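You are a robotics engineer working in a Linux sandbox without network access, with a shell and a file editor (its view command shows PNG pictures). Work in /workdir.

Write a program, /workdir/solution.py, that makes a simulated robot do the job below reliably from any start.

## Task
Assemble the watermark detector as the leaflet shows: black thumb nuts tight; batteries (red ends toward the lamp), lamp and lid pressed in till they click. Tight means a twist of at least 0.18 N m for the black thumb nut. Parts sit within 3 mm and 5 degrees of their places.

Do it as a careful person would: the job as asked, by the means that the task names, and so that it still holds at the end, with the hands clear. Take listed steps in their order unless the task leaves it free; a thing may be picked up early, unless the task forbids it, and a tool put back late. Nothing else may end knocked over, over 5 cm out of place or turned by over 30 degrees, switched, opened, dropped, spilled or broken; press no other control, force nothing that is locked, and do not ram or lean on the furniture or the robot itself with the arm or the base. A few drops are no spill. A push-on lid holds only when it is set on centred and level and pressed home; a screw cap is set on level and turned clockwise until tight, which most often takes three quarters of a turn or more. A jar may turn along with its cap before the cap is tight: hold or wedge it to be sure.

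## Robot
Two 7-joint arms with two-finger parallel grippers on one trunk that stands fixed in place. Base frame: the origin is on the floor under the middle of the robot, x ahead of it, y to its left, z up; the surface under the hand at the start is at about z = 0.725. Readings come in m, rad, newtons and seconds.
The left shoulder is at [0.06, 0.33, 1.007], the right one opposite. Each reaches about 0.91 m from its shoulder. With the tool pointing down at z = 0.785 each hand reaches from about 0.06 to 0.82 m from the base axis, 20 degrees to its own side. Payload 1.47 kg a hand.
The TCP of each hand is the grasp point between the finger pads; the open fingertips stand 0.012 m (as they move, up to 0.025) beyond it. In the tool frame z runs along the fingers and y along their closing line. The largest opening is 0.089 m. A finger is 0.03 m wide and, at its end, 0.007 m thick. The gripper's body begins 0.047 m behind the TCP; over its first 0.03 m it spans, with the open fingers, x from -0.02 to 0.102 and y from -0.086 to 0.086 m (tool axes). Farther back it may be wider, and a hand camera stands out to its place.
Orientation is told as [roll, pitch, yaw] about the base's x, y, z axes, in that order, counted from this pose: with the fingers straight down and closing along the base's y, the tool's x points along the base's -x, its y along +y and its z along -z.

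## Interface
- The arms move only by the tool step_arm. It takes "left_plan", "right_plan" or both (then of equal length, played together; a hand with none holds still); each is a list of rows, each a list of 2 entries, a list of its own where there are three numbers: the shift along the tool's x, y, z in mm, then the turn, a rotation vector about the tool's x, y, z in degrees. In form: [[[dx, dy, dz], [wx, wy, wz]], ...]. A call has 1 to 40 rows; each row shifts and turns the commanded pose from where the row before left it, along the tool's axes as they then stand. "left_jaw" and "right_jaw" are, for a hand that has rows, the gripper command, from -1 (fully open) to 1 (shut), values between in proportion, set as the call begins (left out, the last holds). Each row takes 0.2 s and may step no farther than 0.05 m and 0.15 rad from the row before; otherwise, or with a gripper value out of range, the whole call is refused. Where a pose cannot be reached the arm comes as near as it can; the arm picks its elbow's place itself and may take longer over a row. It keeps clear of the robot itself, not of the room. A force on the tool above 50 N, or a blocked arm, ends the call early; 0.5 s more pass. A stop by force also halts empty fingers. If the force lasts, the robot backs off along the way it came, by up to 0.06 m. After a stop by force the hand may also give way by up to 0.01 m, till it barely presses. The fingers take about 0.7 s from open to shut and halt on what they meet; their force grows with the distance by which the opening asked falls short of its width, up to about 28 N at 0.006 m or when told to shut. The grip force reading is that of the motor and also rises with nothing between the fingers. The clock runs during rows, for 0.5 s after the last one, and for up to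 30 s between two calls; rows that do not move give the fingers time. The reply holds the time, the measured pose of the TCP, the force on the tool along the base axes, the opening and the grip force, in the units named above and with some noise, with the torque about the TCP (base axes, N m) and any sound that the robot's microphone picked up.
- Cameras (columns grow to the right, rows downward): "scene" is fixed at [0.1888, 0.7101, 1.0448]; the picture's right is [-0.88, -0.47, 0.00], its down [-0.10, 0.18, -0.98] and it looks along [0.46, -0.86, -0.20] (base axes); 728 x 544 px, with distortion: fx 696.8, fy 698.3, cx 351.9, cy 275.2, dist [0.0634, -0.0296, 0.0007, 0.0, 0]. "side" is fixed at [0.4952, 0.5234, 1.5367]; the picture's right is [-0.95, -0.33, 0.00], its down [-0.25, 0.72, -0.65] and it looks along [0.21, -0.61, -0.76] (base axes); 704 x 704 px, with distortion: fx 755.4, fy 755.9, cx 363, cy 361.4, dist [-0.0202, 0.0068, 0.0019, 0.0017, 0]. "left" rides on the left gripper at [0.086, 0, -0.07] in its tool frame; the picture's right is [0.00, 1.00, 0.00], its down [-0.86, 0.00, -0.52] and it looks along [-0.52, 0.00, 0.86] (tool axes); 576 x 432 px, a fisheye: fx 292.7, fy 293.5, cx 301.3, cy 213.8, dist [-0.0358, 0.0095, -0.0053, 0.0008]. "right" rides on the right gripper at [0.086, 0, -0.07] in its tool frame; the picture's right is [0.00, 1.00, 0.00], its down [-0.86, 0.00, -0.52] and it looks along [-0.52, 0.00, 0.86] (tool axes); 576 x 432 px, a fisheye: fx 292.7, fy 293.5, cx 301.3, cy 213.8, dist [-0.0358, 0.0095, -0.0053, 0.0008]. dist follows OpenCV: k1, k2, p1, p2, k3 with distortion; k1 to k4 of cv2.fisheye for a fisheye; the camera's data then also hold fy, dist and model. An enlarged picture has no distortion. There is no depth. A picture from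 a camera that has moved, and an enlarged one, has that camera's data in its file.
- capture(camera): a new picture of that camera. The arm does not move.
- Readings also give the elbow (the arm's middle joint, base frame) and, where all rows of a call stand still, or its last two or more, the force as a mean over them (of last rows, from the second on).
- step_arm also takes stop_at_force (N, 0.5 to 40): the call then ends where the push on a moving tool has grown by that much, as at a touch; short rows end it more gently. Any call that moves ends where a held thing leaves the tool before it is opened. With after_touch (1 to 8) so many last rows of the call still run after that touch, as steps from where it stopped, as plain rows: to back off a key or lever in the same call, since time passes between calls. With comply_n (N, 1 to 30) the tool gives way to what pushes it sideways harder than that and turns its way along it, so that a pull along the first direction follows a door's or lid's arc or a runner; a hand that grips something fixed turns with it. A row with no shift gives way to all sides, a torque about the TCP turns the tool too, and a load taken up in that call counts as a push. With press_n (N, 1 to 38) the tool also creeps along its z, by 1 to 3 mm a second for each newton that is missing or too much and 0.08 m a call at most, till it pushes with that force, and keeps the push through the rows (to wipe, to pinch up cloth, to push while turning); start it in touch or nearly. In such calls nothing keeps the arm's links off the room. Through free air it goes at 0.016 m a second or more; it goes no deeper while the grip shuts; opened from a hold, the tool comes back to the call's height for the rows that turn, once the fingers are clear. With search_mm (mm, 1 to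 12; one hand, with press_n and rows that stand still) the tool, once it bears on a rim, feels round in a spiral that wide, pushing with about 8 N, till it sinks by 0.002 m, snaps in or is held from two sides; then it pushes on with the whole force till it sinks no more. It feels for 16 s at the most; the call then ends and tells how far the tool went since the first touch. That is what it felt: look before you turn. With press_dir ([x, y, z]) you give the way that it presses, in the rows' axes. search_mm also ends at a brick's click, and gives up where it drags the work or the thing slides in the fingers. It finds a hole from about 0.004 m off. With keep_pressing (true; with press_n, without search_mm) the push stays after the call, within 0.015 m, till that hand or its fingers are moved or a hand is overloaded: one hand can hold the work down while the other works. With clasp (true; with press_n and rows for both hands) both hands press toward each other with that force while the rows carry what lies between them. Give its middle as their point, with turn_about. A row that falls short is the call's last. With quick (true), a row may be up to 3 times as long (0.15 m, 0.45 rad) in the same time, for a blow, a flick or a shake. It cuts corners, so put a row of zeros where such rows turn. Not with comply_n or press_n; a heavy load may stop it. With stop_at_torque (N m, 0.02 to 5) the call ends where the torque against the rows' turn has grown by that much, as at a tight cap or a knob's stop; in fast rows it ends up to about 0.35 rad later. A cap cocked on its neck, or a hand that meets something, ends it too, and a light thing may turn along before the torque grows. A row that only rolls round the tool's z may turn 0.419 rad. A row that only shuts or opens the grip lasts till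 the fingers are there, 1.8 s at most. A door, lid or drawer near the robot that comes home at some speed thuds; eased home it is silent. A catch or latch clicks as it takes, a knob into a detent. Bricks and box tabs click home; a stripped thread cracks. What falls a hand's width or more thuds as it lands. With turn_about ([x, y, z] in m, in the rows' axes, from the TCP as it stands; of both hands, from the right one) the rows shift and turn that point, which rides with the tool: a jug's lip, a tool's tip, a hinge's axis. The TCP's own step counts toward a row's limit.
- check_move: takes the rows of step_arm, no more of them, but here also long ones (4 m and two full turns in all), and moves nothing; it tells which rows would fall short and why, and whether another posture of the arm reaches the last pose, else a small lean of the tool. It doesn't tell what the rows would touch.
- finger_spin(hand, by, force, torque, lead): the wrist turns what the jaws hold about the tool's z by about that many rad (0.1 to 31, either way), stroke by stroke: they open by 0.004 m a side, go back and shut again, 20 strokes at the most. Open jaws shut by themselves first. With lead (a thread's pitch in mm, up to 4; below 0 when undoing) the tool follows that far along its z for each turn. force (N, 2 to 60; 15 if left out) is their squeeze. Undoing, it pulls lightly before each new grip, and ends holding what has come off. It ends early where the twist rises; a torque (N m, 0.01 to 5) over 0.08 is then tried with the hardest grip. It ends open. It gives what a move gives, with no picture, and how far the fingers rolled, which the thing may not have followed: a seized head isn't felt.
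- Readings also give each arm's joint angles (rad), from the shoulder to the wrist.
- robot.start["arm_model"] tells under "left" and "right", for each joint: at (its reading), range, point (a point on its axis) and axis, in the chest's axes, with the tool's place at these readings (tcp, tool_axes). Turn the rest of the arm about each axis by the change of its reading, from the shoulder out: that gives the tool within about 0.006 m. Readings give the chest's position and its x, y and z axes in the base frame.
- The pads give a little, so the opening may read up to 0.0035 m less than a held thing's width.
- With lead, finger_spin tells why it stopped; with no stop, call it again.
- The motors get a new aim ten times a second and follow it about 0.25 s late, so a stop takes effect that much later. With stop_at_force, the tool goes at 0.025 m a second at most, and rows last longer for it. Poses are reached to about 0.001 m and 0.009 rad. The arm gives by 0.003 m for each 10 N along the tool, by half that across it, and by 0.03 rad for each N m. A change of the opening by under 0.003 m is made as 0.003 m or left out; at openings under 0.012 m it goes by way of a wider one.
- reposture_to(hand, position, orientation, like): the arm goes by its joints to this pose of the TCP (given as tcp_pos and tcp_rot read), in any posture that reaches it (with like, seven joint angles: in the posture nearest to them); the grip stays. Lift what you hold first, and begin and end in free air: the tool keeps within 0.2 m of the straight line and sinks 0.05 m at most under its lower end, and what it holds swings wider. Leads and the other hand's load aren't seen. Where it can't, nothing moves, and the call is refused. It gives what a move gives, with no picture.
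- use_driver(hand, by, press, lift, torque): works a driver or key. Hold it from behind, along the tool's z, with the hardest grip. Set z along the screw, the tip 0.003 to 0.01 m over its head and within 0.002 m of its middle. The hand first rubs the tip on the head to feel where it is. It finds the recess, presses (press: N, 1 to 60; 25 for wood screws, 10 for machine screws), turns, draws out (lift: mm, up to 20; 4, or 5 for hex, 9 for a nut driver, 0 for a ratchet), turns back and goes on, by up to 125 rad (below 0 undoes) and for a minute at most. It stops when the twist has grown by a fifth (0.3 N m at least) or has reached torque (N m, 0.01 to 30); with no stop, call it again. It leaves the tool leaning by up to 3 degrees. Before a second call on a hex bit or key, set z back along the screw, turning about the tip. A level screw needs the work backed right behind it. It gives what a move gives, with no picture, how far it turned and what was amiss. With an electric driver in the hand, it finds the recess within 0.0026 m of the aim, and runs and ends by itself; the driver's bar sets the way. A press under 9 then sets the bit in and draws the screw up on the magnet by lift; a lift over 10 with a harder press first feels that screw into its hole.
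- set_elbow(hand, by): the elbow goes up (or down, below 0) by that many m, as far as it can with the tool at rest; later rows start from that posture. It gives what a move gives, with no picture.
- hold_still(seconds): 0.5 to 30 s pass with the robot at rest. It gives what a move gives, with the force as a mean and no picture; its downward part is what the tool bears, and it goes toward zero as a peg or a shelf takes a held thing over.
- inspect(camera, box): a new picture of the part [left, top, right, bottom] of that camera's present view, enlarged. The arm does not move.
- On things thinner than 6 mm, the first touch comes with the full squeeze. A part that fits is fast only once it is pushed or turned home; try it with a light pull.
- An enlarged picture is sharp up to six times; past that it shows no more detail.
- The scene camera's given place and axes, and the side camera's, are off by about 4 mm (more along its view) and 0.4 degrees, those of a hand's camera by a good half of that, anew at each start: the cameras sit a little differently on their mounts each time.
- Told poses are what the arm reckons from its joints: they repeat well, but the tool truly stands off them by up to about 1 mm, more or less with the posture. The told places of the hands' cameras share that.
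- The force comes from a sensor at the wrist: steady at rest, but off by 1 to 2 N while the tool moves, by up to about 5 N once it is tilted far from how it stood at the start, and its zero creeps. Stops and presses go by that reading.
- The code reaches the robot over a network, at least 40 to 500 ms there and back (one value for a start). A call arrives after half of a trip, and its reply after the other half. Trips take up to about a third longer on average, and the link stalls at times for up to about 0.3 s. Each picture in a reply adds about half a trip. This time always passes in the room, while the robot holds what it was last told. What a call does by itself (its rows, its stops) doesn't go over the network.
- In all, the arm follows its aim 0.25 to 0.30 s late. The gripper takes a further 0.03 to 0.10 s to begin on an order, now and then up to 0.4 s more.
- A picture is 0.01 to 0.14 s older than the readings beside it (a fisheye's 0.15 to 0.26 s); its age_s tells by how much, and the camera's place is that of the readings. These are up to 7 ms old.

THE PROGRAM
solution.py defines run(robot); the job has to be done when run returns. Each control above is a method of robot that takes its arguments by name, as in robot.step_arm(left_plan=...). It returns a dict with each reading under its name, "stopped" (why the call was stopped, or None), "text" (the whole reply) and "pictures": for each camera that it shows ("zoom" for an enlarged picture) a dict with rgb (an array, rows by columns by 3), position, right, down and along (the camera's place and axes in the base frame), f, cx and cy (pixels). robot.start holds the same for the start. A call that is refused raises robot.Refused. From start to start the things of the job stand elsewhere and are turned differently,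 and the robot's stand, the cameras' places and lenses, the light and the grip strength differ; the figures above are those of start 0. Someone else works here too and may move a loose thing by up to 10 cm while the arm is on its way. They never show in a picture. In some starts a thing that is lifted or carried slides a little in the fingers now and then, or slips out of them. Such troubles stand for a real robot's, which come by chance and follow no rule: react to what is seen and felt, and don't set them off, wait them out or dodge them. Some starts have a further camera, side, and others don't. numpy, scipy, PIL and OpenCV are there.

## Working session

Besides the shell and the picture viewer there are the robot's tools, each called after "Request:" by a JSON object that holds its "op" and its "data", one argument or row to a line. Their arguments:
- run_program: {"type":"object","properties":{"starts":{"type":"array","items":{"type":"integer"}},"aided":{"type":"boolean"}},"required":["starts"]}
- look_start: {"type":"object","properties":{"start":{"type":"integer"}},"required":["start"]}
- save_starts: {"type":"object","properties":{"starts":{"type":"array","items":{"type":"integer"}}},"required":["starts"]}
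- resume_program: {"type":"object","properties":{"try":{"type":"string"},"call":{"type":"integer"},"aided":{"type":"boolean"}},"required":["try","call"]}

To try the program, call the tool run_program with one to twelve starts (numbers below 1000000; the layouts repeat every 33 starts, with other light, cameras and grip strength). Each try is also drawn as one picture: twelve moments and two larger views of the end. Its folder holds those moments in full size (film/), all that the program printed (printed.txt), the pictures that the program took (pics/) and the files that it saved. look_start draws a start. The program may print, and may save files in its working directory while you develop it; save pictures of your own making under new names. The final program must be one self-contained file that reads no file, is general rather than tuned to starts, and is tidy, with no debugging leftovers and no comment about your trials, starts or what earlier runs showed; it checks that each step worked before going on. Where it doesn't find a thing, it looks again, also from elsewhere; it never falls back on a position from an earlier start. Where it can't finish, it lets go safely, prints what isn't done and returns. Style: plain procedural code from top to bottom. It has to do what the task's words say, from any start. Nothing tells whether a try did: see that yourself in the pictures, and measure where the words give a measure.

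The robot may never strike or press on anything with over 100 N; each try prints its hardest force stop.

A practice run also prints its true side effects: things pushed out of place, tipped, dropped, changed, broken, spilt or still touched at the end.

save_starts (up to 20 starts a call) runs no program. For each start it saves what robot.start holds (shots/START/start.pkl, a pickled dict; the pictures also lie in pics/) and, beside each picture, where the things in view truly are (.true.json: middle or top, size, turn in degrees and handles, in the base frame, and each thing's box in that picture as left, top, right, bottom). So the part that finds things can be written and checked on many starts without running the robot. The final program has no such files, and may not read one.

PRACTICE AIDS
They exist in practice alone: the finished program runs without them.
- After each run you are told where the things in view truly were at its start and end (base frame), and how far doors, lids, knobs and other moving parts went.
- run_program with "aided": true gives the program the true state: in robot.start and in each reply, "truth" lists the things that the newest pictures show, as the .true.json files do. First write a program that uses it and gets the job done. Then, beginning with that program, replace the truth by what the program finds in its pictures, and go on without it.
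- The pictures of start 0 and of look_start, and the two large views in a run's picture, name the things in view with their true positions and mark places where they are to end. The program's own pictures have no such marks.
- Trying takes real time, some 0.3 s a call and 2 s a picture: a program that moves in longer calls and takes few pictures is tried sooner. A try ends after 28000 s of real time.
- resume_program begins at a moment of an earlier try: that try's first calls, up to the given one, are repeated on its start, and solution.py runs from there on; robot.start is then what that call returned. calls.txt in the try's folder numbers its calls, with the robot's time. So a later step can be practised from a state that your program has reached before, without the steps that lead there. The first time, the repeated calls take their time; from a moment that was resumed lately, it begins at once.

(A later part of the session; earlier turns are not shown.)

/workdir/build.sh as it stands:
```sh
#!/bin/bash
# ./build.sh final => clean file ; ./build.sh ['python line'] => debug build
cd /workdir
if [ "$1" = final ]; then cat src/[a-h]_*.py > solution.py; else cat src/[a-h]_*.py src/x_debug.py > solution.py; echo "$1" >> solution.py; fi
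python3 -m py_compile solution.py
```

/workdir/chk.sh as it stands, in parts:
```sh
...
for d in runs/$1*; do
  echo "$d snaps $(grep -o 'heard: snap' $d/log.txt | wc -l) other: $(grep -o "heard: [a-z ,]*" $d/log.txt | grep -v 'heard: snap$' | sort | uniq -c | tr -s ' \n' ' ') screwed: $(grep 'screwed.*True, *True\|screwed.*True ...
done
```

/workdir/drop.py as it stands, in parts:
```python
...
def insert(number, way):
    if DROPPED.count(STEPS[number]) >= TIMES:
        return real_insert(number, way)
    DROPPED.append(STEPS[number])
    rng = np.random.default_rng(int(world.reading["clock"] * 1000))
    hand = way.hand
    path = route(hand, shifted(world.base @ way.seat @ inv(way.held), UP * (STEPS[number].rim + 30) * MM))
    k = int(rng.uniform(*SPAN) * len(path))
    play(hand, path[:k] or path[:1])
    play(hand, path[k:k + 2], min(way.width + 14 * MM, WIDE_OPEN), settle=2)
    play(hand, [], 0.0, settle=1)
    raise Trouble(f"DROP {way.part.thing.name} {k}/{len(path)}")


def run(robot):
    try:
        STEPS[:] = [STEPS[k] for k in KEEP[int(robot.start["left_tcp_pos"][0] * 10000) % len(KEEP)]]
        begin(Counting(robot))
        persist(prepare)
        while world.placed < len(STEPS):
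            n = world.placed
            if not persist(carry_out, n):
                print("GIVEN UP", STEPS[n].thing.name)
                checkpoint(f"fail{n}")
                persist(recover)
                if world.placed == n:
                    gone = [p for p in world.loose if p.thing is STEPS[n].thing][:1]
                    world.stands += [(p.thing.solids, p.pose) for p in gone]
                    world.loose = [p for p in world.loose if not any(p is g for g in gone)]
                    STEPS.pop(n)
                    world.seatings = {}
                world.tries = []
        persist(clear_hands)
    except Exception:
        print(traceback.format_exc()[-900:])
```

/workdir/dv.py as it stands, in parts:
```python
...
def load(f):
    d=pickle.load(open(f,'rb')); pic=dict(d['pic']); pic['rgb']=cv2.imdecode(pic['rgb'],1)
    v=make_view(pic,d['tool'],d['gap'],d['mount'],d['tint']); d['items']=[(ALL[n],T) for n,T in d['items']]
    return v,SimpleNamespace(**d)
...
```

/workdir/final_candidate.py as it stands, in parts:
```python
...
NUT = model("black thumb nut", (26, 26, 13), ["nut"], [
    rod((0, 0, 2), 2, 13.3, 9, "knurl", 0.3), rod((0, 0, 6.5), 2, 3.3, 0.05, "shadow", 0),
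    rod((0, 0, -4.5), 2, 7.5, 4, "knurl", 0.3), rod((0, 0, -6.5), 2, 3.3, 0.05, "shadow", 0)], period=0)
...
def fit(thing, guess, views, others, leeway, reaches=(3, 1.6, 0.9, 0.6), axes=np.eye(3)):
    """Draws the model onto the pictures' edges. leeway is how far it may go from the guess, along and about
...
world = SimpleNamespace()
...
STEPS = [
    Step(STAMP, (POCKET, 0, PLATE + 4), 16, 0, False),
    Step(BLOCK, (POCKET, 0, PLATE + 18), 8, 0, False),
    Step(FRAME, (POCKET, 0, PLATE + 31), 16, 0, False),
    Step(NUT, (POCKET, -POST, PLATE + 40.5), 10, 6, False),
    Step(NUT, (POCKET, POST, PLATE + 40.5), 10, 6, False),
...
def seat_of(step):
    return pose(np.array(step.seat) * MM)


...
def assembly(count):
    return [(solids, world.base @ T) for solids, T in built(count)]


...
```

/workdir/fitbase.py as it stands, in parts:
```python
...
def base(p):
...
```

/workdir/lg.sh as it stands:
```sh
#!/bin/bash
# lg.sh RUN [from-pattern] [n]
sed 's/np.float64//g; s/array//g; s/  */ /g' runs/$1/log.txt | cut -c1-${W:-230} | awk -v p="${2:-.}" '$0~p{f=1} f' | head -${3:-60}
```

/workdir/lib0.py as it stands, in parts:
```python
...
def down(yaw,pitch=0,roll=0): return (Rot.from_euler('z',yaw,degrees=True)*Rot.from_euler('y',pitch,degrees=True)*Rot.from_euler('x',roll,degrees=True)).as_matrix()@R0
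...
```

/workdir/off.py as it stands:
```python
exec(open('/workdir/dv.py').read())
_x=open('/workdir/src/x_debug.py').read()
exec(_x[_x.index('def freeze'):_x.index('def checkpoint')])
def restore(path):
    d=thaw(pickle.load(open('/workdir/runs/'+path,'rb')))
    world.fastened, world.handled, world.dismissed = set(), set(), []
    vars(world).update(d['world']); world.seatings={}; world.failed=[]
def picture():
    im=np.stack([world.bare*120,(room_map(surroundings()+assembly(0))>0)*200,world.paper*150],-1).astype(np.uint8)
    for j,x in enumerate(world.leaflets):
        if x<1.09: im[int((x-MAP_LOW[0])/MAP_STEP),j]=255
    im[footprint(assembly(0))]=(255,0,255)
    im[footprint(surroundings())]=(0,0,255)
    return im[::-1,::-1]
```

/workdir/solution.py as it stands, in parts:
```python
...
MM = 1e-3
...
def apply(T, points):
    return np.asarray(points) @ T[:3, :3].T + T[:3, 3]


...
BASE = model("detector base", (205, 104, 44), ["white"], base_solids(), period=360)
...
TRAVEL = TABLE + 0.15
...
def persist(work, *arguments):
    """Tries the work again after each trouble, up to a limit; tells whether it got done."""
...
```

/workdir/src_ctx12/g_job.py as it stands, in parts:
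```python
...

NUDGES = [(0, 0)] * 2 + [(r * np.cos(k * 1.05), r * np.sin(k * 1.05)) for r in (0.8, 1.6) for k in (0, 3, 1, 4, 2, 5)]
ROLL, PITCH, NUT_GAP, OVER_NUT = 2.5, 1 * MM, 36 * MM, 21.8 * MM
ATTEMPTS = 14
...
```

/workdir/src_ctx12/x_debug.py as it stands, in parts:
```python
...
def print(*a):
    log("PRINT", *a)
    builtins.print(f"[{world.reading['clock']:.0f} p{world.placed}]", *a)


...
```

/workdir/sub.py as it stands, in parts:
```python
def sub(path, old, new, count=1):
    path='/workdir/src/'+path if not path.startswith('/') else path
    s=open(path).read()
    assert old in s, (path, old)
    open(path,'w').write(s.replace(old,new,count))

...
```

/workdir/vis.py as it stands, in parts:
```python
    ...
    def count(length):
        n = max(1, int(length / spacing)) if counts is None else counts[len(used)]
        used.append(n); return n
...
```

```bash
cd /workdir; cat > t34.py <<'E'
exec(open('/workdir/off.py').read())
import collections
R=collections.defaultdict(list)
for f in sorted(glob.glob('runs/04[036]_*/v*_seat.pkl')):
    v,d=load(f); n=d.placed-1
    if d.base is None or not d.items or d.items[0][0] is not STEPS[n].thing: continue
    world.base=d.base; st=STEPS[n]
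    if st.thing is NUT: continue
    T,s=fit(st.thing,d.items[0][1],[v],assembly(n),(2,2,0.3 if not st.rest else 1,1,1,2))
    if s>0.6:
        e=inv(d.base@seat_of(st))@T
        cam=(inv(d.base)@v.camera)[:3,2]
        R[n].append(np.r_[e[:3,3]*1000,cam[:2]])
for n in sorted(R):
    a=np.array(R[n]); A=np.c_[np.ones(len(a)),a[:,3]]; B=np.c_[np.ones(len(a)),a[:,4]]
    print(n,STEPS[n].thing.name,len(a),'mean',a[:,:3].mean(0),'sd',a[:,:3].std(0),'x~cam',np.linalg.lstsq(A,a[:,0],rcond=None)[0],'y~cam',np.linalg.lstsq(B,a[:,1],rcond=None)[0])
E
python3 t34.py
```

```text
0 stamp plate 35 mean [-0.08  0.05  0.27] sd [0.26 0.23 0.23] x~cam [-0.09  0.45] y~cam [ 0.06 -0.04]
1 clear acrylic block 34 mean [ 0.03  0.01 -0.1 ] sd [0.22 0.17 0.52] x~cam [0.02 0.09] y~cam [0.01 0.03]
2 blue clamp frame 34 mean [ 0.04 -0.01 -0.01] sd [0.39 0.46 0.28] x~cam [0.03 0.82] y~cam [-0.02 -0.45]
5 green filter slide 34 mean [0.02 0.   0.31] sd [0.26 0.29 0.38] x~cam [0.02 0.09] y~cam [0.   0.21]
6 orange lamp plug 34 mean [-0.02 -0.02  1.61] sd [0.26 0.22 0.35] x~cam [0.   0.17] y~cam [-0.02  0.07]
7 battery 34 mean [ 0.03 -0.07  4.9 ] sd [0.31 0.4  0.54] x~cam [0.   0.86] y~cam [0.11 0.56]
8 battery 33 mean [-0.03 -0.03  5.22] sd [0.21 0.29 0.41] x~cam [-0.06  0.64] y~cam [-0.03 -0.01]
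9 grey battery lid 34 mean [-0.05  0.08  1.17] sd [0.33 0.32 0.64] x~cam [-0.08 -0.24] y~cam [0.1  0.84]
```

```bash
cd /workdir; cat > /tmp/e1.py <<'E'
from sub import sub
sub('g_job.py','''NUDGES = [(0, 0)] * 2 + [(r * np.cos(k * 1.05), r * np.sin(k * 1.05)) for r in (0.8, 1.6) for k in (0, 3, 1, 4, 2, 5)]
''','''# Where a part is tried, in millimetres beside its seat; the hand strays outward a little as it comes down.
NUDGES = np.array([(0, 0)] * 2 + [(r * np.cos(k * 1.05), r * np.sin(k * 1.05))
                                  for r in (0.7, 1.4) for k in (3, 4, 2, 0, 5, 1)]) - (0.2, 0)
''')
E
PYTHONPATH=. python3 /tmp/e1.py; grep -H "play.*held thing left" runs/03[7-9]_*/log.txt runs/04[036]_*/log.txt | sed 's/np.float64//g; s/  */ /g; s/F \[.*stopped in/ /; s/(right hand.*//; s/(left hand.*//; s/log.txt://; s/runs.//' | cut -c1-120; ls -d runs/03[7-9]_* runs/04[036]_* | wc -l
```

```text
037_start157/[227 #138] play right 15 {} tcp [501.9 -74.4 875.9]   row 8 
037_start157/[424 #244] play right 50 {} tcp [468.3 -59.7 792.5]   row 9 
037_start170/[87 #43] play right 17 {} tcp [ 452.4 -119.7 873.5]   row 9 
037_start171/[109 #59] play left 29 {} tcp [ 464.6 -182.6 870.8]   row 4 
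037_start171/[410 #216] play right 28 {} tcp [608.6 -33.1 875. ]   row 19 
038_start173/[813 #454] play left 5 {} tcp [737.6 323.4 779.8]   row 7 
038_start178/[727 #455] play left 22 {} tcp [595.8 162.8 874.9]   row 13 
039_start186/[112 #71] play right 4 {} tcp [ 538.4 -331.6 776. ]   row 6 
039_start188/[241 #154] play right 43 {} tcp [ 647.7 -424.5 841.5]   row 4 
039_start188/[424 #252] play right 39 {} tcp [ 582.9 -164.1 874.7]   row 12 
039_start188/[871 #486] play left 21 {} tcp [583.2 83. 875.4]   row 11 
039_start189/[907 #511] play left 31 {} tcp [375.1 185.1 874.7]   row 11 
039_start193/[954 #491] play left 27 {} tcp [559.4 177.6 873.7]   row 16 
039_start195/[219 #101] play right 14 {} tcp [ 639.8 -235.6 874.8]   row 5 
039_start195/[975 #473] play left 5 {} tcp [725.4 259.8 780.1]   row 7 
040_start204/[439 #214] play left 29 {} tcp [507.2 -57.9 873.5]   row 6 
040_start205/[810 #493] play left 25 {} tcp [481.7 305.5 874. ]   row 5 
040_start206/[794 #402] play left 17 {} tcp [753.4 67.9 875.4]   row 5 
043_start210/[346 #173] play right 46 {} tcp [ 505.7 -184.6 875.9]   row 12 
043_start214/[89 #52] play right 15 {} tcp [472.2 -43.4 851.6]   row 13 
043_start214/[214 #119] play right 19 {} tcp [ 658.3 -175.8 875. ]   row 6 
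043_start216/[89 #40] play right 19 {} tcp [507.5 -98. 870.1]   row 5 
043_start216/[170 #74] play right 4 {} tcp [ 453.8 -227.4 776.1]   row 6 
046_start221/[275 #156] play right 5 {} tcp [ 743.7 -290.1 776.4]   row 7 
046_start222/[81 #38] play right 28 {} tcp [469.6 -93.4 874.7]   row 9 
046_start224/[197 #130] play right 46 {} tcp [ 503.8 -398.2 874.2]   row 7 
046_start225/[117 #84] play right 27 {} tcp [ 550.9 -306.8 870.1]   row 5 
046_start225/[226 #142] play right 29 {} tcp [ 581.3 -351.6 875.3]   row 9 
046_start225/[356 #215] play right 21 {} tcp [ 617.8 -308.2 875.3]   row 11 
046_start226/[76 #47] play right 21 {} tcp [483.1 -99.7 876.1]   row 7 
046_start227/[134 #64] play right 33 {} tcp [582.4 35.6 873.4]   row 28 
70
```

```bash
cd /workdir; python3 - <<'E'
s=open('drop.py').read()
s=s.replace("    k = int(rng.uniform(*SPAN) * len(path))\n","""    over = [k for k, T in enumerate(path) if T[2, 3] > TRAVEL - 5 * MM and np.all(np.abs(apply(inv(world.base), T[:3, 3])[:2]) < BASE.half[:2] + 10 * MM)]
    k = int(rng.choice(over)) if over else int(0.7 * len(path))
""")
s=s.replace("def run(robot):","""real_find, LOST = find, []


class GiveUp(Exception):
    pass


def find(things):
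    try:
        real_find(things)
    except Trouble as t:
        LOST.append(world.placed)
        if LOST.count(world.placed) >= 2:
            print("Trouble:", t)
            LOST.clear()
            raise GiveUp
        raise


def tried(n):
    try:
        return persist(carry_out, n)
    except GiveUp:
        return False


def run(robot):""")
s=s.replace("if not persist(carry_out, n):","if not tried(n):")
open('drop2.py','w').write(s)
E
./build.sh "$(cat drop2.py)
TIMES, KEEP = 1, [[0,1,2,3,5,6,7,8,9]]"; tail -3 solution.py
```

```text
    except Exception:
        print(traceback.format_exc()[-900:])
TIMES, KEEP = 1, [[0,1,2,3,5,6,7,8,9]]
```

Request:
{"op": "run_program", "data": {
  "starts": [12,13,14,15,16,17,18,19]
}}

```text
start 12: the program ran to its end; ended at 1390 s after 596 calls; force stops 0; side effects: none; picture: runs/048_start12/film.png
truly, at the start (base frame, m): detector base middle [0.634, 0.042, 0.758], turned 76.0 degrees; stamp plate middle [0.5, -0.113, 0.729], turned -103.0 degrees; clear acrylic block middle [0.568, -0.237, 0.735], turned -83.0 degrees; blue clamp frame middle [0.732, -0.213, 0.74], turned -107.0 degrees; green filter slide middle [0.692, 0.235, 0.756], turned -86.0 degrees; black thumb nut middle [0.481, -0.219, 0.731], turned -127.0 degrees; black thumb nut middle [0.692, -0.33, 0.731], turned -82.0 degrees; orange lamp plug middle [0.597, 0.199, 0.741], turned -75.0 degrees; battery middle [0.707, 0.32, 0.736], turned -92.0 degrees; battery middle [0.759, 0.319, 0.736], turned -92.0 degrees; grey battery lid middle [0.541, 0.279, 0.734], turned -35.0 degrees; filter holder middle [0.692, 0.235, 0.735], turned 4.0 degrees; battery rest middle [0.732, 0.32, 0.729], turned -92.0 degrees;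 orange index tab middle [0.52, -0.405, 0.738], turned -99.0 degrees; frame rest middle [0.732, -0.213, 0.731], turned -107.0 degrees; purple index tab middle [0.595, -0.405, 0.738], turned -82.0 degrees
truly, at the end (base frame, m): detector base middle [0.575, 0.013, 0.758], turned 1.0 degrees; stamp plate middle [0.638, 0.014, 0.751], turned -179.0 degrees; clear acrylic block middle [0.638, 0.014, 0.765], turned 1.0 degrees; blue clamp frame middle [0.637, 0.013, 0.778], turned 1.0 degrees; green filter slide middle [0.599, 0.013, 0.768], turned 1.0 degrees; black thumb nut middle [0.638, -0.023, 0.793], turned -86.0 degrees; black thumb nut middle [0.692, -0.33, 0.731], turned -82.0 degrees; orange lamp plug middle [0.575, 0.013, 0.763], turned 1.0 degrees; battery middle [0.514, 0.002, 0.754], turned 1.0 degrees; battery middle [0.513, 0.021, 0.754], turned 1.0 degrees; grey battery lid middle [0.514, 0.011, 0.756], turned -179.0 degrees; green index tab middle [0.52, -0.47, 0.738], turned -88.0 degrees; orange index tab middle [0.52, -0.405, 0.738], turned -99.0 degrees; comb rail middle [0.59, -0.543, 0.759], turned 0.0 degrees; red index tab middle [0.595, -0.47, 0.738], turned -83.0 degrees; purple index tab middle [0.595, -0.405, 0.738], turned -82.0 degrees
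[149 p0] Trouble: DROP stamp plate 17/25
[278 p1] Trouble: DROP clear acrylic block 17/27
[324 p1] Trouble: the clear acrylic block is not where it was
[410 p2] Trouble: DROP blue clamp frame 17/22
[535 p3] Trouble: DROP black thumb nut 37/42
[685 p4] Trouble: DROP green filter slide 15/22
[823 p5] Trouble: DROP orange lamp plug 14/22
[1022 p6] Trouble: DROP battery 19/28
[1142 p7] Trouble: DROP battery 8/14
[1239 p8] Trouble: DROP grey battery lid 13/21

start 13: the program ran to its end; ended at 1752 s after 766 calls; force stops 0; side effects: none; picture: runs/048_start13/film.png
truly, at the start (base frame, m): detector base middle [0.559, 0.051, 0.758], turned -40.0 degrees; stamp plate middle [0.478, -0.177, 0.729], turned -50.0 degrees; clear acrylic block middle [0.49, -0.255, 0.735], turned -116.0 degrees; blue clamp frame middle [0.713, -0.125, 0.74], turned -107.0 degrees; green filter slide middle [0.726, 0.2, 0.756], turned -88.0 degrees; black thumb nut middle [0.662, -0.247, 0.731], turned -132.0 degrees; black thumb nut middle [0.726, -0.255, 0.731], turned 58.0 degrees; orange lamp plug middle [0.73, 0.077, 0.741], turned -87.0 degrees; battery middle [0.69, 0.269, 0.736], turned -66.0 degrees; battery middle [0.738, 0.29, 0.736], turned -66.0 degrees; grey battery lid middle [0.583, 0.318, 0.734], turned 36.0 degrees; orange index tab middle [0.52, -0.405, 0.738], turned -99.0 degrees; frame rest middle [0.713, -0.125, 0.731], turned -107.0 degrees; purple index tab middle [0.595, -0.405, 0.738], turned -81.0 degrees; green index tab middle [0.52, -0.47, 0.738], turned -88.0 degrees; battery rest middle [0.713, 0.279, 0.729], turned -66.0 degrees
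truly, at the end (base frame, m): detector base middle [0.559, 0.05, 0.758], turned -40.0 degrees; stamp plate middle [0.607, 0.01, 0.751], turned -40.0 degrees; clear acrylic block middle [0.607, 0.01, 0.765], turned 140.0 degrees; blue clamp frame middle [0.607, 0.01, 0.778], turned -41.0 degrees; green filter slide middle [0.577, 0.035, 0.768], turned 140.0 degrees; black thumb nut middle [0.583, -0.018, 0.793], turned 127.0 degrees; black thumb nut middle [0.636, -0.122, 0.731], turned -38.0 degrees; orange lamp plug middle [0.712, 0.107, 0.738], turned 75.0 degrees; battery middle [0.506, 0.083, 0.754], turned -40.0 degrees; battery middle [0.518, 0.097, 0.754], turned -40.0 degrees; grey battery lid middle [0.512, 0.09, 0.756], turned -40.0 degrees; green index tab middle [0.52, -0.47, 0.738], turned -88.0 degrees; orange index tab middle [0.52, -0.405, 0.738], turned -99.0 degrees; comb rail middle [0.59, -0.543, 0.759], turned 0.0 degrees; red index tab middle [0.595, -0.47, 0.738], turned -83.0 degrees; purple index tab middle [0.595, -0.405, 0.738], turned -81.0 degrees
[78 p0] Trouble: DROP stamp plate 12/20
[264 p1] Trouble: DROP clear acrylic block 13/21
[350 p2] Trouble: DROP blue clamp frame 11/17
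[438 p3] Trouble: DROP black thumb nut 15/20
[525 p4] Trouble: DROP green filter slide 12/16
[678 p5] Trouble: DROP orange lamp plug 10/17
[922 p5] Trouble: found no orange lamp plug
[1166 p5] Trouble: found no orange lamp plug
[1166 p5] GIVEN UP orange lamp plug
[1193 p5] Trouble: DROP battery 14/22
[1325 p6] Trouble: DROP battery 21/30
[1429 p7] Trouble: DROP grey battery lid 24/30
[1670 p7] Trouble: the grey battery lid does not go into its seat

start 14: the program ran to its end; ended at 1489 s after 644 calls; force stops 0; side effects: none; picture: runs/048_start14/film.png
truly, at the start (base frame, m): detector base middle [0.602, -0.037, 0.758], turned -177.0 degrees; stamp plate middle [0.623, -0.162, 0.729], turned -88.0 degrees; clear acrylic block middle [0.626, -0.254, 0.735], turned -108.0 degrees; blue clamp frame middle [0.729, -0.182, 0.74], turned -110.0 degrees; green filter slide middle [0.654, 0.077, 0.756], turned -108.0 degrees; black thumb nut middle [0.546, -0.191, 0.731], turned -54.0 degrees; black thumb nut middle [0.544, -0.246, 0.731], turned 98.0 degrees; orange lamp plug middle [0.778, 0.197, 0.741], turned -81.0 degrees; battery middle [0.64, 0.306, 0.736], turned -125.0 degrees; battery middle [0.683, 0.276, 0.736], turned -125.0 degrees; grey battery lid middle [0.523, 0.095, 0.734], turned 84.0 degrees; orange index tab middle [0.57, -0.405, 0.738], turned -99.0 degrees; purple index tab middle [0.645, -0.405, 0.738], turned -81.0 degrees; green index tab middle [0.57, -0.47, 0.738], turned -88.0 degrees; battery rest middle [0.661, 0.292, 0.729], turned -125.0 degrees; frame rest middle [0.729, -0.182, 0.731], turned -110.0 degrees
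truly, at the end (base frame, m): detector base middle [0.6, -0.037, 0.758], turned -177.0 degrees; stamp plate middle [0.538, -0.04, 0.751], turned 3.0 degrees; clear acrylic block middle [0.538, -0.04, 0.765], turned -177.0 degrees; blue clamp frame middle [0.538, -0.04, 0.778], turned -177.0 degrees; green filter slide middle [0.577, -0.038, 0.768], turned -177.0 degrees; black thumb nut middle [0.536, -0.003, 0.793], turned 159.0 degrees; black thumb nut middle [0.541, -0.247, 0.731], turned 99.0 degrees; orange lamp plug middle [0.6, -0.037, 0.763], turned -177.0 degrees; battery middle [0.661, -0.024, 0.754], turned -177.0 degrees; battery middle [0.662, -0.043, 0.754], turned -177.0 degrees; grey battery lid middle [0.662, -0.033, 0.756], turned 3.0 degrees; green index tab middle [0.57, -0.47, 0.738], turned -88.0 degrees; orange index tab middle [0.57, -0.405, 0.738], turned -99.0 degrees; comb rail middle [0.64, -0.543, 0.759], turned 0.0 degrees; red index tab middle [0.645, -0.47, 0.738], turned -83.0 degrees; purple index tab middle [0.645, -0.405, 0.738], turned -81.0 degrees
[81 p0] Trouble: DROP stamp plate 16/22
[229 p1] Trouble: DROP clear acrylic block 14/23
[312 p2] Trouble: DROP blue clamp frame 25/42
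[538 p3] Trouble: DROP black thumb nut 10/16
[817 p4] Trouble: DROP green filter slide 20/24
[991 p5] Trouble: DROP orange lamp plug 12/21
[1086 p6] Trouble: DROP battery 15/22
[1197 p7] Trouble: DROP battery 8/21
[1337 p8] Trouble: DROP grey battery lid 11/20

start 15: the program ran to its end; ended at 1508 s after 659 calls; force stops 0; side effects: none; picture: runs/048_start15/film.png
truly, at the start (base frame, m): detector base middle [0.641, -0.069, 0.758], turned 157.0 degrees; stamp plate middle [0.474, -0.084, 0.729], turned -101.0 degrees; clear acrylic block middle [0.662, -0.312, 0.735], turned -116.0 degrees; blue clamp frame middle [0.68, -0.229, 0.74], turned -80.0 degrees; green filter slide middle [0.704, 0.139, 0.756], turned -69.0 degrees; black thumb nut middle [0.469, -0.326, 0.731], turned 39.0 degrees; black thumb nut middle [0.566, -0.302, 0.731], turned -13.0 degrees; orange lamp plug middle [0.594, 0.118, 0.741], turned -33.0 degrees; battery middle [0.612, 0.263, 0.736], turned -86.0 degrees; battery middle [0.664, 0.266, 0.736], turned -86.0 degrees; grey battery lid middle [0.463, 0.047, 0.734], turned -164.0 degrees; battery rest middle [0.637, 0.265, 0.729], turned -86.0 degrees; filter holder middle [0.704, 0.139, 0.735], turned 21.0 degrees; orange index tab middle [0.52, -0.455, 0.738], turned -99.0 degrees; frame rest middle [0.68, -0.229, 0.731], turned -80.0 degrees; purple index tab middle [0.595, -0.455, 0.738], turned -81.0 degrees
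truly, at the end (base frame, m): detector base middle [0.62, -0.049, 0.758], turned -113.0 degrees; stamp plate middle [0.596, -0.106, 0.751], turned 67.0 degrees; clear acrylic block middle [0.596, -0.106, 0.765], turned -113.0 degrees; blue clamp frame middle [0.596, -0.105, 0.778], turned -113.0 degrees; green filter slide middle [0.611, -0.07, 0.768], turned 67.0 degrees; black thumb nut middle [0.562, -0.092, 0.793], turned -128.0 degrees; black thumb nut middle [0.566, -0.302, 0.731], turned -13.0 degrees; orange lamp plug middle [0.62, -0.049, 0.763], turned -113.0 degrees; battery middle [0.653, 0.004, 0.754], turned -113.0 degrees; battery middle [0.636, 0.012, 0.754], turned -114.0 degrees; grey battery lid middle [0.644, 0.008, 0.756], turned -113.0 degrees; orange index tab middle [0.52, -0.455, 0.738], turned -99.0 degrees; green index tab middle [0.52, -0.52, 0.738], turned -88.0 degrees; purple index tab middle [0.595, -0.455, 0.738], turned -81.0 degrees; red index tab middle [0.595, -0.52, 0.738], turned -83.0 degrees; comb rail middle [0.59, -0.593, 0.759], turned 0.0 degrees
[106 p0] Trouble: DROP stamp plate 20/36
[284 p1] Trouble: DROP clear acrylic block 27/33
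[418 p2] Trouble: DROP blue clamp frame 24/29
[659 p3] Trouble: DROP black thumb nut 40/45
[833 p4] Trouble: DROP green filter slide 10/16
[950 p5] Trouble: DROP orange lamp plug 10/18
[1120 p6] Trouble: DROP battery 12/19
[1213 p7] Trouble: DROP battery 17/34
[1382 p8] Trouble: DROP grey battery lid 11/18

start 16: the program ran to its end; ended at 1205 s after 582 calls; force stops 0; side effects: none; picture: runs/048_start16/film.png
truly, at the start (base frame, m): detector base middle [0.458, 0.016, 0.758], turned -77.0 degrees; stamp plate middle [0.516, -0.155, 0.729], turned -83.0 degrees; clear acrylic block middle [0.504, -0.3, 0.735], turned -103.0 degrees; blue clamp frame middle [0.67, -0.182, 0.74], turned -105.0 degrees; green filter slide middle [0.657, 0.23, 0.756], turned -99.0 degrees; black thumb nut middle [0.574, -0.312, 0.731], turned 7.0 degrees; black thumb nut middle [0.697, -0.315, 0.731], turned -42.0 degrees; orange lamp plug middle [0.589, 0.217, 0.741], turned -33.0 degrees; battery middle [0.61, 0.316, 0.736], turned -101.0 degrees; battery middle [0.661, 0.306, 0.736], turned -101.0 degrees; grey battery lid middle [0.643, 0.036, 0.734], turned 67.0 degrees; orange index tab middle [0.47, -0.405, 0.738], turned -99.0 degrees; frame rest middle [0.67, -0.182, 0.731], turned -105.0 degrees; purple index tab middle [0.545, -0.405, 0.738], turned -81.0 degrees; blue index tab middle [0.62, -0.405, 0.738], turned -98.0 degrees; green index tab middle [0.47, -0.47, 0.738], turned -88.0 degrees
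truly, at the end (base frame, m): detector base middle [0.458, 0.016, 0.758], turned -78.0 degrees; stamp plate middle [0.471, -0.045, 0.751], turned 102.0 degrees; clear acrylic block middle [0.471, -0.045, 0.765], turned 102.0 degrees; blue clamp frame middle [0.471, -0.045, 0.778], turned 102.0 degrees; green filter slide middle [0.462, -0.006, 0.768], turned 102.0 degrees; black thumb nut middle [0.574, -0.312, 0.731], turned 7.0 degrees; black thumb nut middle [0.435, -0.053, 0.793], turned -47.0 degrees; orange lamp plug middle [0.458, 0.016, 0.763], turned -78.0 degrees; battery middle [0.454, 0.078, 0.754], turned -78.0 degrees; battery middle [0.435, 0.074, 0.754], turned -78.0 degrees; grey battery lid middle [0.444, 0.076, 0.756], turned 102.0 degrees; green index tab middle [0.47, -0.47, 0.738], turned -88.0 degrees; orange index tab middle [0.47, -0.405, 0.738], turned -99.0 degrees; comb rail middle [0.54, -0.543, 0.759], turned 0.0 degrees; red index tab middle [0.545, -0.47, 0.738], turned -83.0 degrees; purple index tab middle [0.545, -0.405, 0.738], turned -81.0 degrees
[74 p0] Trouble: DROP stamp plate 8/15
[193 p0] Trouble: the left hand was stopped on its way (stopped in row 6 (left hand): the held thing left the tool; the commanded pose is now the measured one)
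[321 p1] Trouble: DROP clear acrylic block 15/21
[400 p2] Trouble: DROP blue clamp frame 13/18
[481 p3] Trouble: DROP black thumb nut 17/23
[571 p4] Trouble: DROP green filter slide 23/35
[622 p4] Trouble: the left hand was stopped on its way (stopped in row 9 (left hand): the held thing left the tool; the commanded pose is now the measured one)
[757 p5] Trouble: DROP orange lamp plug 12/18
[861 p6] Trouble: DROP battery 12/21
[999 p7] Trouble: DROP battery 15/24
[1122 p8] Trouble: DROP grey battery lid 23/31

start 17: the program ran to its end; ended at 4077 s after 1851 calls; force stops 0; side effects: none; picture: runs/048_start17/film.png
truly, at the start (base frame, m): detector base middle [0.661, 0.052, 0.758], turned 89.0 degrees; stamp plate middle [0.503, -0.09, 0.729], turned -82.0 degrees; clear acrylic block middle [0.584, -0.235, 0.735], turned -95.0 degrees; blue clamp frame middle [0.696, -0.213, 0.74], turned -105.0 degrees; green filter slide middle [0.733, 0.205, 0.756], turned -106.0 degrees; black thumb nut middle [0.526, 0.078, 0.731], turned -67.0 degrees; black thumb nut middle [0.468, -0.299, 0.731], turned 103.0 degrees; orange lamp plug middle [0.597, 0.222, 0.741], turned -92.0 degrees; battery middle [0.638, 0.296, 0.736], turned -88.0 degrees; battery middle [0.69, 0.298, 0.736], turned -88.0 degrees; grey battery lid middle [0.512, 0.176, 0.734], turned 110.0 degrees; battery rest middle [0.663, 0.297, 0.729], turned -88.0 degrees; orange index tab middle [0.52, -0.405, 0.738], turned -99.0 degrees; purple index tab middle [0.595, -0.405, 0.738], turned -81.0 degrees; frame rest middle [0.696, -0.213, 0.731], turned -105.0 degrees; filter holder middle [0.733, 0.205, 0.735], turned -16.0 degrees
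truly, at the end (base frame, m): detector base middle [0.699, -0.087, 0.758], turned 116.0 degrees; stamp plate middle [0.671, -0.031, 0.751], turned -63.0 degrees; clear acrylic block middle [0.671, -0.03, 0.765], turned 116.0 degrees; blue clamp frame middle [0.702, -0.092, 0.756], turned -64.0 degrees; green filter slide middle [0.689, -0.066, 0.768], turned 116.0 degrees; black thumb nut middle [0.542, -0.059, 0.738], turned 160.0 degrees; black thumb nut middle [0.468, -0.299, 0.731], turned 103.0 degrees; orange lamp plug middle [0.699, -0.087, 0.763], turned 116.0 degrees; battery middle [0.718, -0.146, 0.754], turned 117.0 degrees; battery middle [0.735, -0.138, 0.754], turned 117.0 degrees; grey battery lid middle [0.727, -0.142, 0.756], turned 116.0 degrees; green index tab middle [0.52, -0.47, 0.738], turned -88.0 degrees; orange index tab middle [0.52, -0.405, 0.738], turned -99.0 degrees; comb rail middle [0.59, -0.543, 0.759], turned 0.0 degrees; red index tab middle [0.595, -0.47, 0.738], turned -83.0 degrees; purple index tab middle [0.595, -0.405, 0.738], turned -81.0 degrees
[113 p0] Trouble: row 1 steps farther than a row can; nothing moved
[249 p1] Trouble: DROP clear acrylic block 15/22
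[352 p2] Trouble: DROP blue clamp frame 17/21
[433 p2] Trouble: the fingers did not close on the blue clamp frame
[461 p2] Trouble: the fingers did not close on the blue clamp frame
[467 p2] Trouble: the blue clamp frame can't be gripped as it seems to lie
[620 p2] Trouble: the fingers did not close on the blue clamp frame
[649 p2] Trouble: the fingers did not close on the blue clamp frame
[717 p2] Trouble: the base is not where it was
[850 p2] Trouble: the fingers did not close on the blue clamp frame
[872 p2] Trouble: the fingers did not close on the blue clamp frame
[872 p2] GIVEN UP blue clamp frame
[1068 p2] Trouble: the black thumb nut does not get to its place
[1238 p2] Trouble: the black thumb nut does not get to its place
[1409 p2] Trouble: the black thumb nut does not get to its place
[1579 p2] Trouble: the black thumb nut does not get to its place
[1750 p2] Trouble: the black thumb nut does not get to its place
[1922 p2] Trouble: the black thumb nut does not get to its place
[2091 p2] Trouble: the black thumb nut does not get to its place
[2270 p2] Trouble: the black thumb nut does not get to its place
[2445 p2] Trouble: the black thumb nut does not get to its place
[2445 p2] GIVEN UP black thumb nut
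[2476 p2] Trouble: DROP green filter slide 15/26
[2542 p2] Trouble: the right hand was stopped on its way (stopped in row 12 (right hand): the held thing left the tool; the commanded pose is now the measured one)
[2619 p2] Trouble: the left hand was stopped on its way (stopped in row 27 (left hand): the held thing left the tool; the commanded pose is now the measured one)
[2777 p3] Trouble: DROP orange lamp plug 25/34
[3094 p4] Trouble: the left hand was stopped on its way (stopped in row 12 (left hand): the held thing left the tool; the commanded pose is now the measured one)
[3143 p4] Trouble: DROP battery 14/25
[3217 p4] Trouble: the battery is not where it was
[3364 p5] Trouble: DROP battery 14/25
[3468 p6] Trouble: DROP grey battery lid 23/33
[3874 p6] Trouble: the grey battery lid does not go into its seat

start 18: the program ran to its end; ended at 1172 s after 524 calls; force stops 0; side effects: none; picture: runs/048_start18/film.png
truly, at the start (base frame, m): detector base middle [0.505, 0.053, 0.758], turned 93.0 degrees; stamp plate middle [0.507, -0.099, 0.729], turned -70.0 degrees; clear acrylic block middle [0.453, -0.228, 0.735], turned -81.0 degrees; blue clamp frame middle [0.665, -0.139, 0.74], turned -62.0 degrees; green filter slide middle [0.65, 0.233, 0.756], turned -66.0 degrees; black thumb nut middle [0.684, 0.047, 0.731], turned 171.0 degrees; black thumb nut middle [0.566, -0.234, 0.731], turned -180.0 degrees; orange lamp plug middle [0.479, 0.211, 0.741], turned -66.0 degrees; battery middle [0.621, 0.343, 0.736], turned -93.0 degrees; battery middle [0.672, 0.34, 0.736], turned -93.0 degrees; grey battery lid middle [0.499, 0.327, 0.734], turned 91.0 degrees; filter holder middle [0.65, 0.233, 0.735], turned 24.0 degrees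; battery rest middle [0.646, 0.341, 0.729], turned -93.0 degrees; orange index tab middle [0.47, -0.355, 0.738], turned -99.0 degrees
truly, at the end (base frame, m): detector base middle [0.505, 0.052, 0.758], turned 93.0 degrees; stamp plate middle [0.502, 0.114, 0.751], turned 93.0 degrees; clear acrylic block middle [0.502, 0.115, 0.765], turned -87.0 degrees; blue clamp frame middle [0.502, 0.114, 0.778], turned -88.0 degrees; green filter slide middle [0.504, 0.076, 0.768], turned 93.0 degrees; black thumb nut middle [0.539, 0.117, 0.793], turned -158.0 degrees; black thumb nut middle [0.566, -0.234, 0.731], turned -180.0 degrees; orange lamp plug middle [0.505, 0.053, 0.763], turned 93.0 degrees; battery middle [0.499, -0.009, 0.754], turned 93.0 degrees; battery middle [0.518, -0.009, 0.754], turned 94.0 degrees; grey battery lid middle [0.508, -0.009, 0.756], turned -87.0 degrees; green index tab middle [0.47, -0.42, 0.738], turned -88.0 degrees; orange index tab middle [0.47, -0.355, 0.738], turned -99.0 degrees; comb rail middle [0.54, -0.493, 0.759], turned 0.0 degrees; comb rail middle [0.54, -0.537, 0.759], turned 0.0 degrees; red index tab middle [0.545, -0.42, 0.738], turned -83.0 degrees
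[78 p0] Trouble: DROP stamp plate 15/32
[191 p1] Trouble: DROP clear acrylic block 33/39
[284 p2] Trouble: DROP blue clamp frame 13/20
[386 p3] Trouble: DROP black thumb nut 34/44
[528 p4] Trouble: DROP green filter slide 20/33
[680 p5] Trouble: DROP orange lamp plug 20/35
[869 p6] Trouble: DROP battery 29/42
[979 p7] Trouble: DROP battery 17/26
[1073 p8] Trouble: DROP grey battery lid 18/24

start 19: the program ran to its end; ended at 3298 s after 1153 calls; force stops 0; side effects: none; picture: runs/048_start19/film.png
truly, at the start (base frame, m): detector base middle [0.621, -0.033, 0.758], turned 6.0 degrees; stamp plate middle [0.63, -0.183, 0.729], turned -110.0 degrees; clear acrylic block middle [0.527, -0.21, 0.735], turned -92.0 degrees; blue clamp frame middle [0.725, -0.194, 0.74], turned -88.0 degrees; green filter slide middle [0.669, 0.112, 0.756], turned -90.0 degrees; black thumb nut middle [0.776, -0.307, 0.731], turned -130.0 degrees; black thumb nut middle [0.787, 0.133, 0.731], turned 174.0 degrees; orange lamp plug middle [0.75, 0.179, 0.741], turned -98.0 degrees; battery middle [0.694, 0.276, 0.736], turned -93.0 degrees; battery middle [0.746, 0.274, 0.736], turned -93.0 degrees; grey battery lid middle [0.533, 0.285, 0.734], turned 125.0 degrees; battery rest middle [0.719, 0.275, 0.729], turned -93.0 degrees; filter holder middle [0.669, 0.112, 0.735], turned 0.0 degrees; orange index tab middle [0.57, -0.405, 0.738], turned -99.0 degrees; frame rest middle [0.725, -0.194, 0.731], turned -88.0 degrees
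truly, at the end (base frame, m): detector base middle [0.621, -0.033, 0.758], turned 6.0 degrees; stamp plate middle [0.684, -0.027, 0.751], turned 6.0 degrees; clear acrylic block middle [0.683, -0.027, 0.765], turned 6.0 degrees; blue clamp frame middle [0.683, -0.027, 0.778], turned 6.0 degrees; green filter slide middle [0.645, -0.031, 0.768], turned -174.0 degrees; black thumb nut middle [0.776, -0.307, 0.731], turned -130.0 degrees; black thumb nut middle [0.687, -0.064, 0.793], turned 134.0 degrees; orange lamp plug middle [0.622, -0.033, 0.763], turned 6.0 degrees; battery middle [0.559, -0.03, 0.754], turned 6.0 degrees; battery middle [0.561, -0.049, 0.754], turned 6.0 degrees; grey battery lid middle [0.56, -0.039, 0.756], turned 5.0 degrees; green index tab middle [0.57, -0.47, 0.738], turned -88.0 degrees; orange index tab middle [0.57, -0.405, 0.738], turned -99.0 degrees; comb rail middle [0.64, -0.543, 0.759], turned 0.0 degrees; red index tab middle [0.645, -0.47, 0.738], turned -83.0 degrees; purple index tab middle [0.645, -0.405, 0.738], turned -81.0 degrees
[79 p0] Trouble: DROP stamp plate 12/21
[268 p1] Trouble: DROP clear acrylic block 14/21
[345 p2] Trouble: the blue clamp frame lies otherwise than it seemed
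[368 p2] Trouble: DROP blue clamp frame 15/19
[890 p2] Trouble: the blue clamp frame does not get to its place
[1528 p2] Trouble: the blue clamp frame does not get to its place
[2106 p2] Trouble: the blue clamp frame does not get to its place
[2534 p3] Trouble: DROP black thumb nut 18/26
[2582 p3] Trouble: the right hand was stopped on its way (stopped in row 7 (right hand): the held thing left the tool; the commanded pose is now the measured one)
[2712 p4] Trouble: DROP green filter slide 11/17
[2819 p5] Trouble: DROP orange lamp plug 20/27
[2953 p6] Trouble: DROP battery 21/28
[3056 p7] Trouble: DROP battery 22/28
[3160 p8] Trouble: DROP grey battery lid 27/33
```

```bash
cd /workdir; W=190 ./lg.sh 048_start13 "DROP orange" 22 | grep -v calibrated; echo; W=230 ./lg.sh 048_start13 "DROP grey" 80 | grep -v "calibrated\|play" | sed 's/T \[.*j7//'
```

```text
[678 #323] PRINT Trouble: DROP orange lamp plug 10/17
[682 #326] STEP 5 orange lamp plug
[685 #328] wide v078_wide
[694 #332] fathom ['v079_fathom', 'v080_fathom'] orange lamp plug [711.8 106.2] score 0.4392 (([711.08, 105.81, 736. ]), 'up', ([1., 0., 0.]), 'heading', -106)
[713 #336] fathom ['v081_fathom', 'v082_fathom'] orange lamp plug [557.55 50.72] score 0.1023 (([548.64, 49.34, 768.88]), 'up', ([0.63, 0.4 , 0.67]), 'heading', -51)
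[749 #338] wide v083_wide
[758 #342] fathom ['v084_fathom', 'v085_fathom'] orange lamp plug [711.8 106.2] score 0.4411 (([711.05, 105.66, 736. ]), 'up', ([1., 0., 0.]), 'heading', -105)
[778 #346] fathom ['v086_fathom', 'v087_fathom'] orange lamp plug [557.55 50.72] score 0.0975 (([547.83, 47.39, 769.72]), 'up', ([0.68, 0.19, 0.7 ]), 'heading', -46)
[815 #348] wide v088_wide
[818 #350] wide v089_wide
[827 #353] wide v090_wide
[830 #355] wide v091_wide
[840 #359] fathom ['v092_fathom', 'v093_fathom'] orange lamp plug [ 525. -405.] score 0.1982 (([ 514.13, -404.86, 740. ]), 'up', ([0., 1., 0.]), 'heading', 171)
[858 #362] wide v094_wide
[861 #364] wide v095_wide
[874 #367] wide v096_wide

[1429 #577] PRINT Trouble: DROP grey battery lid 24/30
[1433 #580] STEP 7 grey battery lid
[1437 #582] wide v151_wide
[1447 #586] fathom ['v152_fathom', 'v153_fathom'] grey battery lid [583.9 157.5] score 0.9447 (([584.26, 157.86, 734.5 ]), 'up', ([ 0., 0., -1.]), 'heading', 102)
[1447 #586] FOUND grey battery lid [584.26 157.86 734.5 ] 102
[1447 #586] way ('left', (14.78), 'w', 47, 'grip', ([ 7.04, 0. , -21.02, 90.01, 0. , -155.9 ]), 'part', ([584.26, 157.86, 734.5 ]), 'goal', (([620., 165.]), 100))
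[1473 #588] sight v154_sight grey battery lid [1. 1. 1. 0.75] at [584.29 158.88 734.29] 102 base None
[1480 #592] closed tcp [583.1 165.9 755.7] F [-0.3, 0.9, 0.4]  1.06
[1495 #596] lowered True (0.035, 4, 0.003) tcp [616.2 185.8 767.1] F [-0.2, 0.7, 1.0]  -1.82 
[1498 #598] way ('right', (7.91), 'w', 47, 'grip', ([ 50.02, 0. , 18.61, 173.88, -0. , -46.59]), 'part', ([619.88, 164.72, 757. ]), 'goal', None)
[1509 #601] sight v155_sight grey battery lid [0.93 0.99 0.76 1. 0.74 1. ] at [618.89 165.5 757.45] -64 base None
[1516 #605] closed tcp [622.4 146.7 807.5] F [1.6, -1.1, 0.7]  -2.05
[1525 #608] measure v156_measure grey battery lid [0.7 0.89 0.81 0.46 0.31] at [508.27 91.42 803.05] -40 base 0.88 held [-2.93 0.1 2.35 0.05 -2.76 -0.04] base [558.13 50.84 725.06 -39.91]
[1527 #610] measure v157_measure grey battery lid [0.79 0.75 0.56 0.38 0.41] at [511.07 89.76 780.94] -40 base 0.92 held [-3.23 0.54 2.47 0.02 -2.74 0.05] base [557.73 50.71 725.06 -39.97]
[1529 #612] measure v158_measure grey battery lid [0.54 0.57 0.38 0.29 0.24] at [516.49 86.47 775.09] -40 base 0.94 held [-3.02 0.28 2.49 -0.01 -2.73 0.03] base [557.93 50.96 725.1 -39.97]
[1535 #616] lowered True (0.0175,) tcp [553. 55.7 784.2] F [1.8, -3.0, 0.9]  0.86 [ 0.83 0.29 8.17 0.03 0. -0.1 ]
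[1538 #619] measure v159_measure grey battery lid [0.57 0.55 0.29 0.23 0.28] at [509.74 91.54 773.5 ] -40 base 0.98 held [-3.36 0.6 2.5 0.06 -2.72 0.01] base [557.61 50.81 725.16 -39.93]
[1547 #626] lowered True (0.0175,) tcp [553.1 55.5 784.1] F [2.3, -2.0, 0.9]  0.86 [ 0.91 0.32 8.08 0.15 -0.07 -0.19]
[1550 #629] measure v160_measure grey battery lid [0.59 0.55 0.35 0.29 0.24] at [509.84 90.01 773.05] -40 base 0.98 held [-3.2 0.45 2.38 0.02 -2.51 0.01] base [557.49 50.86 725.03 -39.94]
[1559 #636] lowered True (0.0175,) tcp [551.7 56.5 785.4] F [1.2, -2.2, 1.6]  0.85 [-0.6 -0.15 9.85 0.37 0.25 0.45]
[1561 #639] measure v161_measure grey battery lid [0.54 0.55 0.38 0.26 0.2 ] at [515.01 85.97 774.25] -40 base 0.96 held [-3.14 0.39 2.22 0.04 -2.24 -0.02] base [557.46 51.09 725. -39.96]
[1571 #646] lowered True (0.0175,) tcp [553. 54.4 783.5] F [3.6, -2.6, -0.2]  0.87 [ 2.13 -0.59 7.86 0.04 -0.03 -0.12]
[1574 #649] measure v162_measure grey battery lid [0.53 0.55 0.32 0.28 0.27] at [513.51 88.01 774.81] -40 base 0.96 held [-3.04 0.71 2.13 0.02 -2.06 0.03] base [557.75 50.68 725.17 -39.93]
[1583 #656] lowered True (0.0175,) tcp [552.2 57.1 785.2] F [1.1, -2.0, 1.1]  0.87 [-0.58 0.67 9.49 0.01 0.02 -0.02]
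[1586 #659] measure v163_measure grey battery lid [0.51 0.5 0.32 0.3 0.2 ] at [509.76 89.55 773.22] -40 base 0.96 held [-2.64 0.59 2.06 0.04 -1.93 -0.01] base [557.27 51.2 724.86 -39.99]
[1594 #666] lowered True (0.0175,) tcp [552.7 56.7 785.2] F [1.1, -2.0, 1.2]  0.88 [ 1.16 1.06 9.61 0.04 -0.05 -0.39]
[1597 #669] measure v164_measure grey battery lid [0.5 0.48 0.35 0.25 0.27] at [509.59 90.76 772.81] -40 base 0.98 held [-2.67 0.63 1.94 0.02 -1.73 0.01] base [557.32 51.24 725. -39.99]
[1606 #676] lowered True (0.0175,) tcp [551.3 56.2 785.1] F [1.0, -1.8, 0.9]  0.87 [ 0.45 -0.56 9.42 0.11 -0.14 -0.11]
[1609 #679] measure v165_measure grey battery lid [0.5 0.48 0.37 0.36 0.21] at [509.23 91.04 773.24] -40 base 0.96 held [-2.97 1. 1.91 0.04 -1.67 0.04] base [557.56 50.61 725.06 -39.93]
[1618 #686] lowered True (0.0175,) tcp [553.3 57.6 785.1] F [1.4, -2.1, 1.1]  0.88 [ 0.15 1.57 9.85 -0.08 0.2 0.03]
[1620 #689] measure v166_measure grey battery lid [0.59 0.56 0.39 0.31 0.22] at [510.21 90.1 773.24] -40 base 0.93 held [-2.69 0.57 1.84 0.03 -1.56 -0.02] base [557.6 51. 724.91 -40.05]
[1629 #696] lowered True (0.0175,) tcp [550.6 56.4 785.1] F [0.9, -2.0, 0.9]  0.87 [-0.62 -1.14 9.83 -0.06 0.09 0.2 ]
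[1632 #699] measure v167_measure grey battery lid [0.56 0.54 0.32 0.25 0.29] at [510.09 90.93 772.55] -40 base 0.93 held [-3.12 0.57 1.78 -0.02 -1.47 0.02] base [557.36 51.35 725.14 -39.97]
[1641 #706] lowered True (0.0175,) tcp [551. 56.1 784.9] F [1.4, -2.0, 1.7]  0.88 [-0.06 -0.7 9.64 -0.03 0.06 -0.34]
[1644 #709] measure v168_measure grey battery lid [0.61 0.58 0.3 0.27 0.22] at [509.56 89.68 773.07] -40 base 0.93 held [-2.66 0.62 1.68 0.02 -1.28 -0.02] base [557.42 50.89 724.98 -40. ]
[1648 #712] lowered True (0.0175,) tcp [551. 56.9 784.8] F [1.6, -1.7, 1.7]  0.88 [-0.4 0.14 9.4 0.03 -0.13 -0.3 ]
[1651 #715] measure v169_measure grey battery lid [0.47 0.44 0.38 0.25 0.24] at [509.33 91.32 773.47] -40 base 0.95 held [-2.8 0.53 1.56 -0.01 -1.08 -0.01] base [557.41 51.39 725.11 -39.98]
[1655 #718] lowered True (0.0175,) tcp [553.1 56.8 784.8] F [0.9, -1.3, 1.3]  0.88 [ 1.41 0.69 9.85 -0.11 0.3 0.14]
[1658 #721] measure v170_measure grey battery lid [0.52 0.49 0.3 0.31 0.21] at [509.99 91.57 772.87] -40 base 0.96 held [-2.93 0.2 1.52 -0.02 -1.03 -0.06] base [557.4 51.32 725.18 -39.97]
[1662 #723] lowered True (0.0175,) tcp [553.3 54.8 783.5] F [2.8, -2.5, 1.3]  0.87 [ 2.89 -0.19 8.05 0.37 -0.27 0.15]
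[1664 #726] measure v171_measure grey battery lid [0.54 0.52 0.29 0.28 0.19] at [509.08 91.18 773.88] -40 base 0.95 held [-3.2 0.32 1.42 -0.02 -0.87 -0.05] base [557.3 51.08 725.21 -39.95]
[1669 #729] lowered True (0.0175,) tcp [552. 58.2 784.8] F [1.0, -1.8, 1.5]  0.89 [-0.63 2.05 9.78 -0.09 -0.03 -0.37]
[1670 #730] PRINT Trouble: the grey battery lid does not go into its seat
[1674 #732] PUT ASIDE tcp [551.6 57.9 875.4] F [1.4, -1.8, 0.7]  0.98
[1682 #734] lowered True (0.035, 4, 0.003) tcp [451.2 -87.6 753.9] F [0.4, -1.4, 0.5]  0.96 [ 42. -128.3 -20.9 -0.2 0.36 -59.94]
[1685 #736] STEP 7 grey battery lid
[1685 #736] way ('right', (0.62), 'w', 47, 'grip', ([ 2.56, 0. , 22.65, -0. , -165.01, -0. ]), 'part', ([459.97, -34.75, 734.5 ]), 'goal', None)
[1692 #738] sight v172_sight grey battery lid [0.98 0.97 0.98 0.47] at [460.9 -32.97 734.53] -100 base None
[1698 #741] closed tcp [460.1 -35.6 757.9] F [-0.1, -1.5, 0.4]  -1.41
[1704 #744] measure v173_measure grey battery lid [0.92 0.54 0.92 0.83 0.92] at [509.16 89.34 800.16] -40 base 0.95 held [ 0.28 -0.4 0.66 0.22 -0.13 -0.19] base [558.62 49.99 725.08 -39.9 ]
[1706 #746] measure v174_measure grey battery lid [0.93 0.93 0.93 0.93 0.6 ] at [511.34 88.89 780.28] -40 base 0.97 held [ 0.85 -0.46 0.81 0.26 0.03 -0.17] base [558.35 50.24 725.19 -39.9 ]
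[1708 #748] measure v175_measure grey battery lid [0.89 0.58 0.9 0.9 0.68] at [511.55 88.91 773. ] -40 base 0.92 held [ 0.69 -0.3 1.01 0.29 -0.02 -0.17] base [558.47 50.26 725.06 -39.85]
[1718 #755] lowered True (0.0175,) tcp [514.1 87.7 781.2] F [0.5, -1.6, 1.2]  -2.04 [-0.03 0.01 1.19 0.05 -0. 0.31]
[1724 #759] seat_height 0.7749 v176_seat grey battery lid [0.98 0.98 0.99 0.58] at [512.05 89.51 757.16] -40 base 0.98
[1747 #764] lowered True (0.0175, 20, 0.001) tcp [512.1 89.4 790.1] F [-1.1, 1.5, 2.8]  1.38 
```

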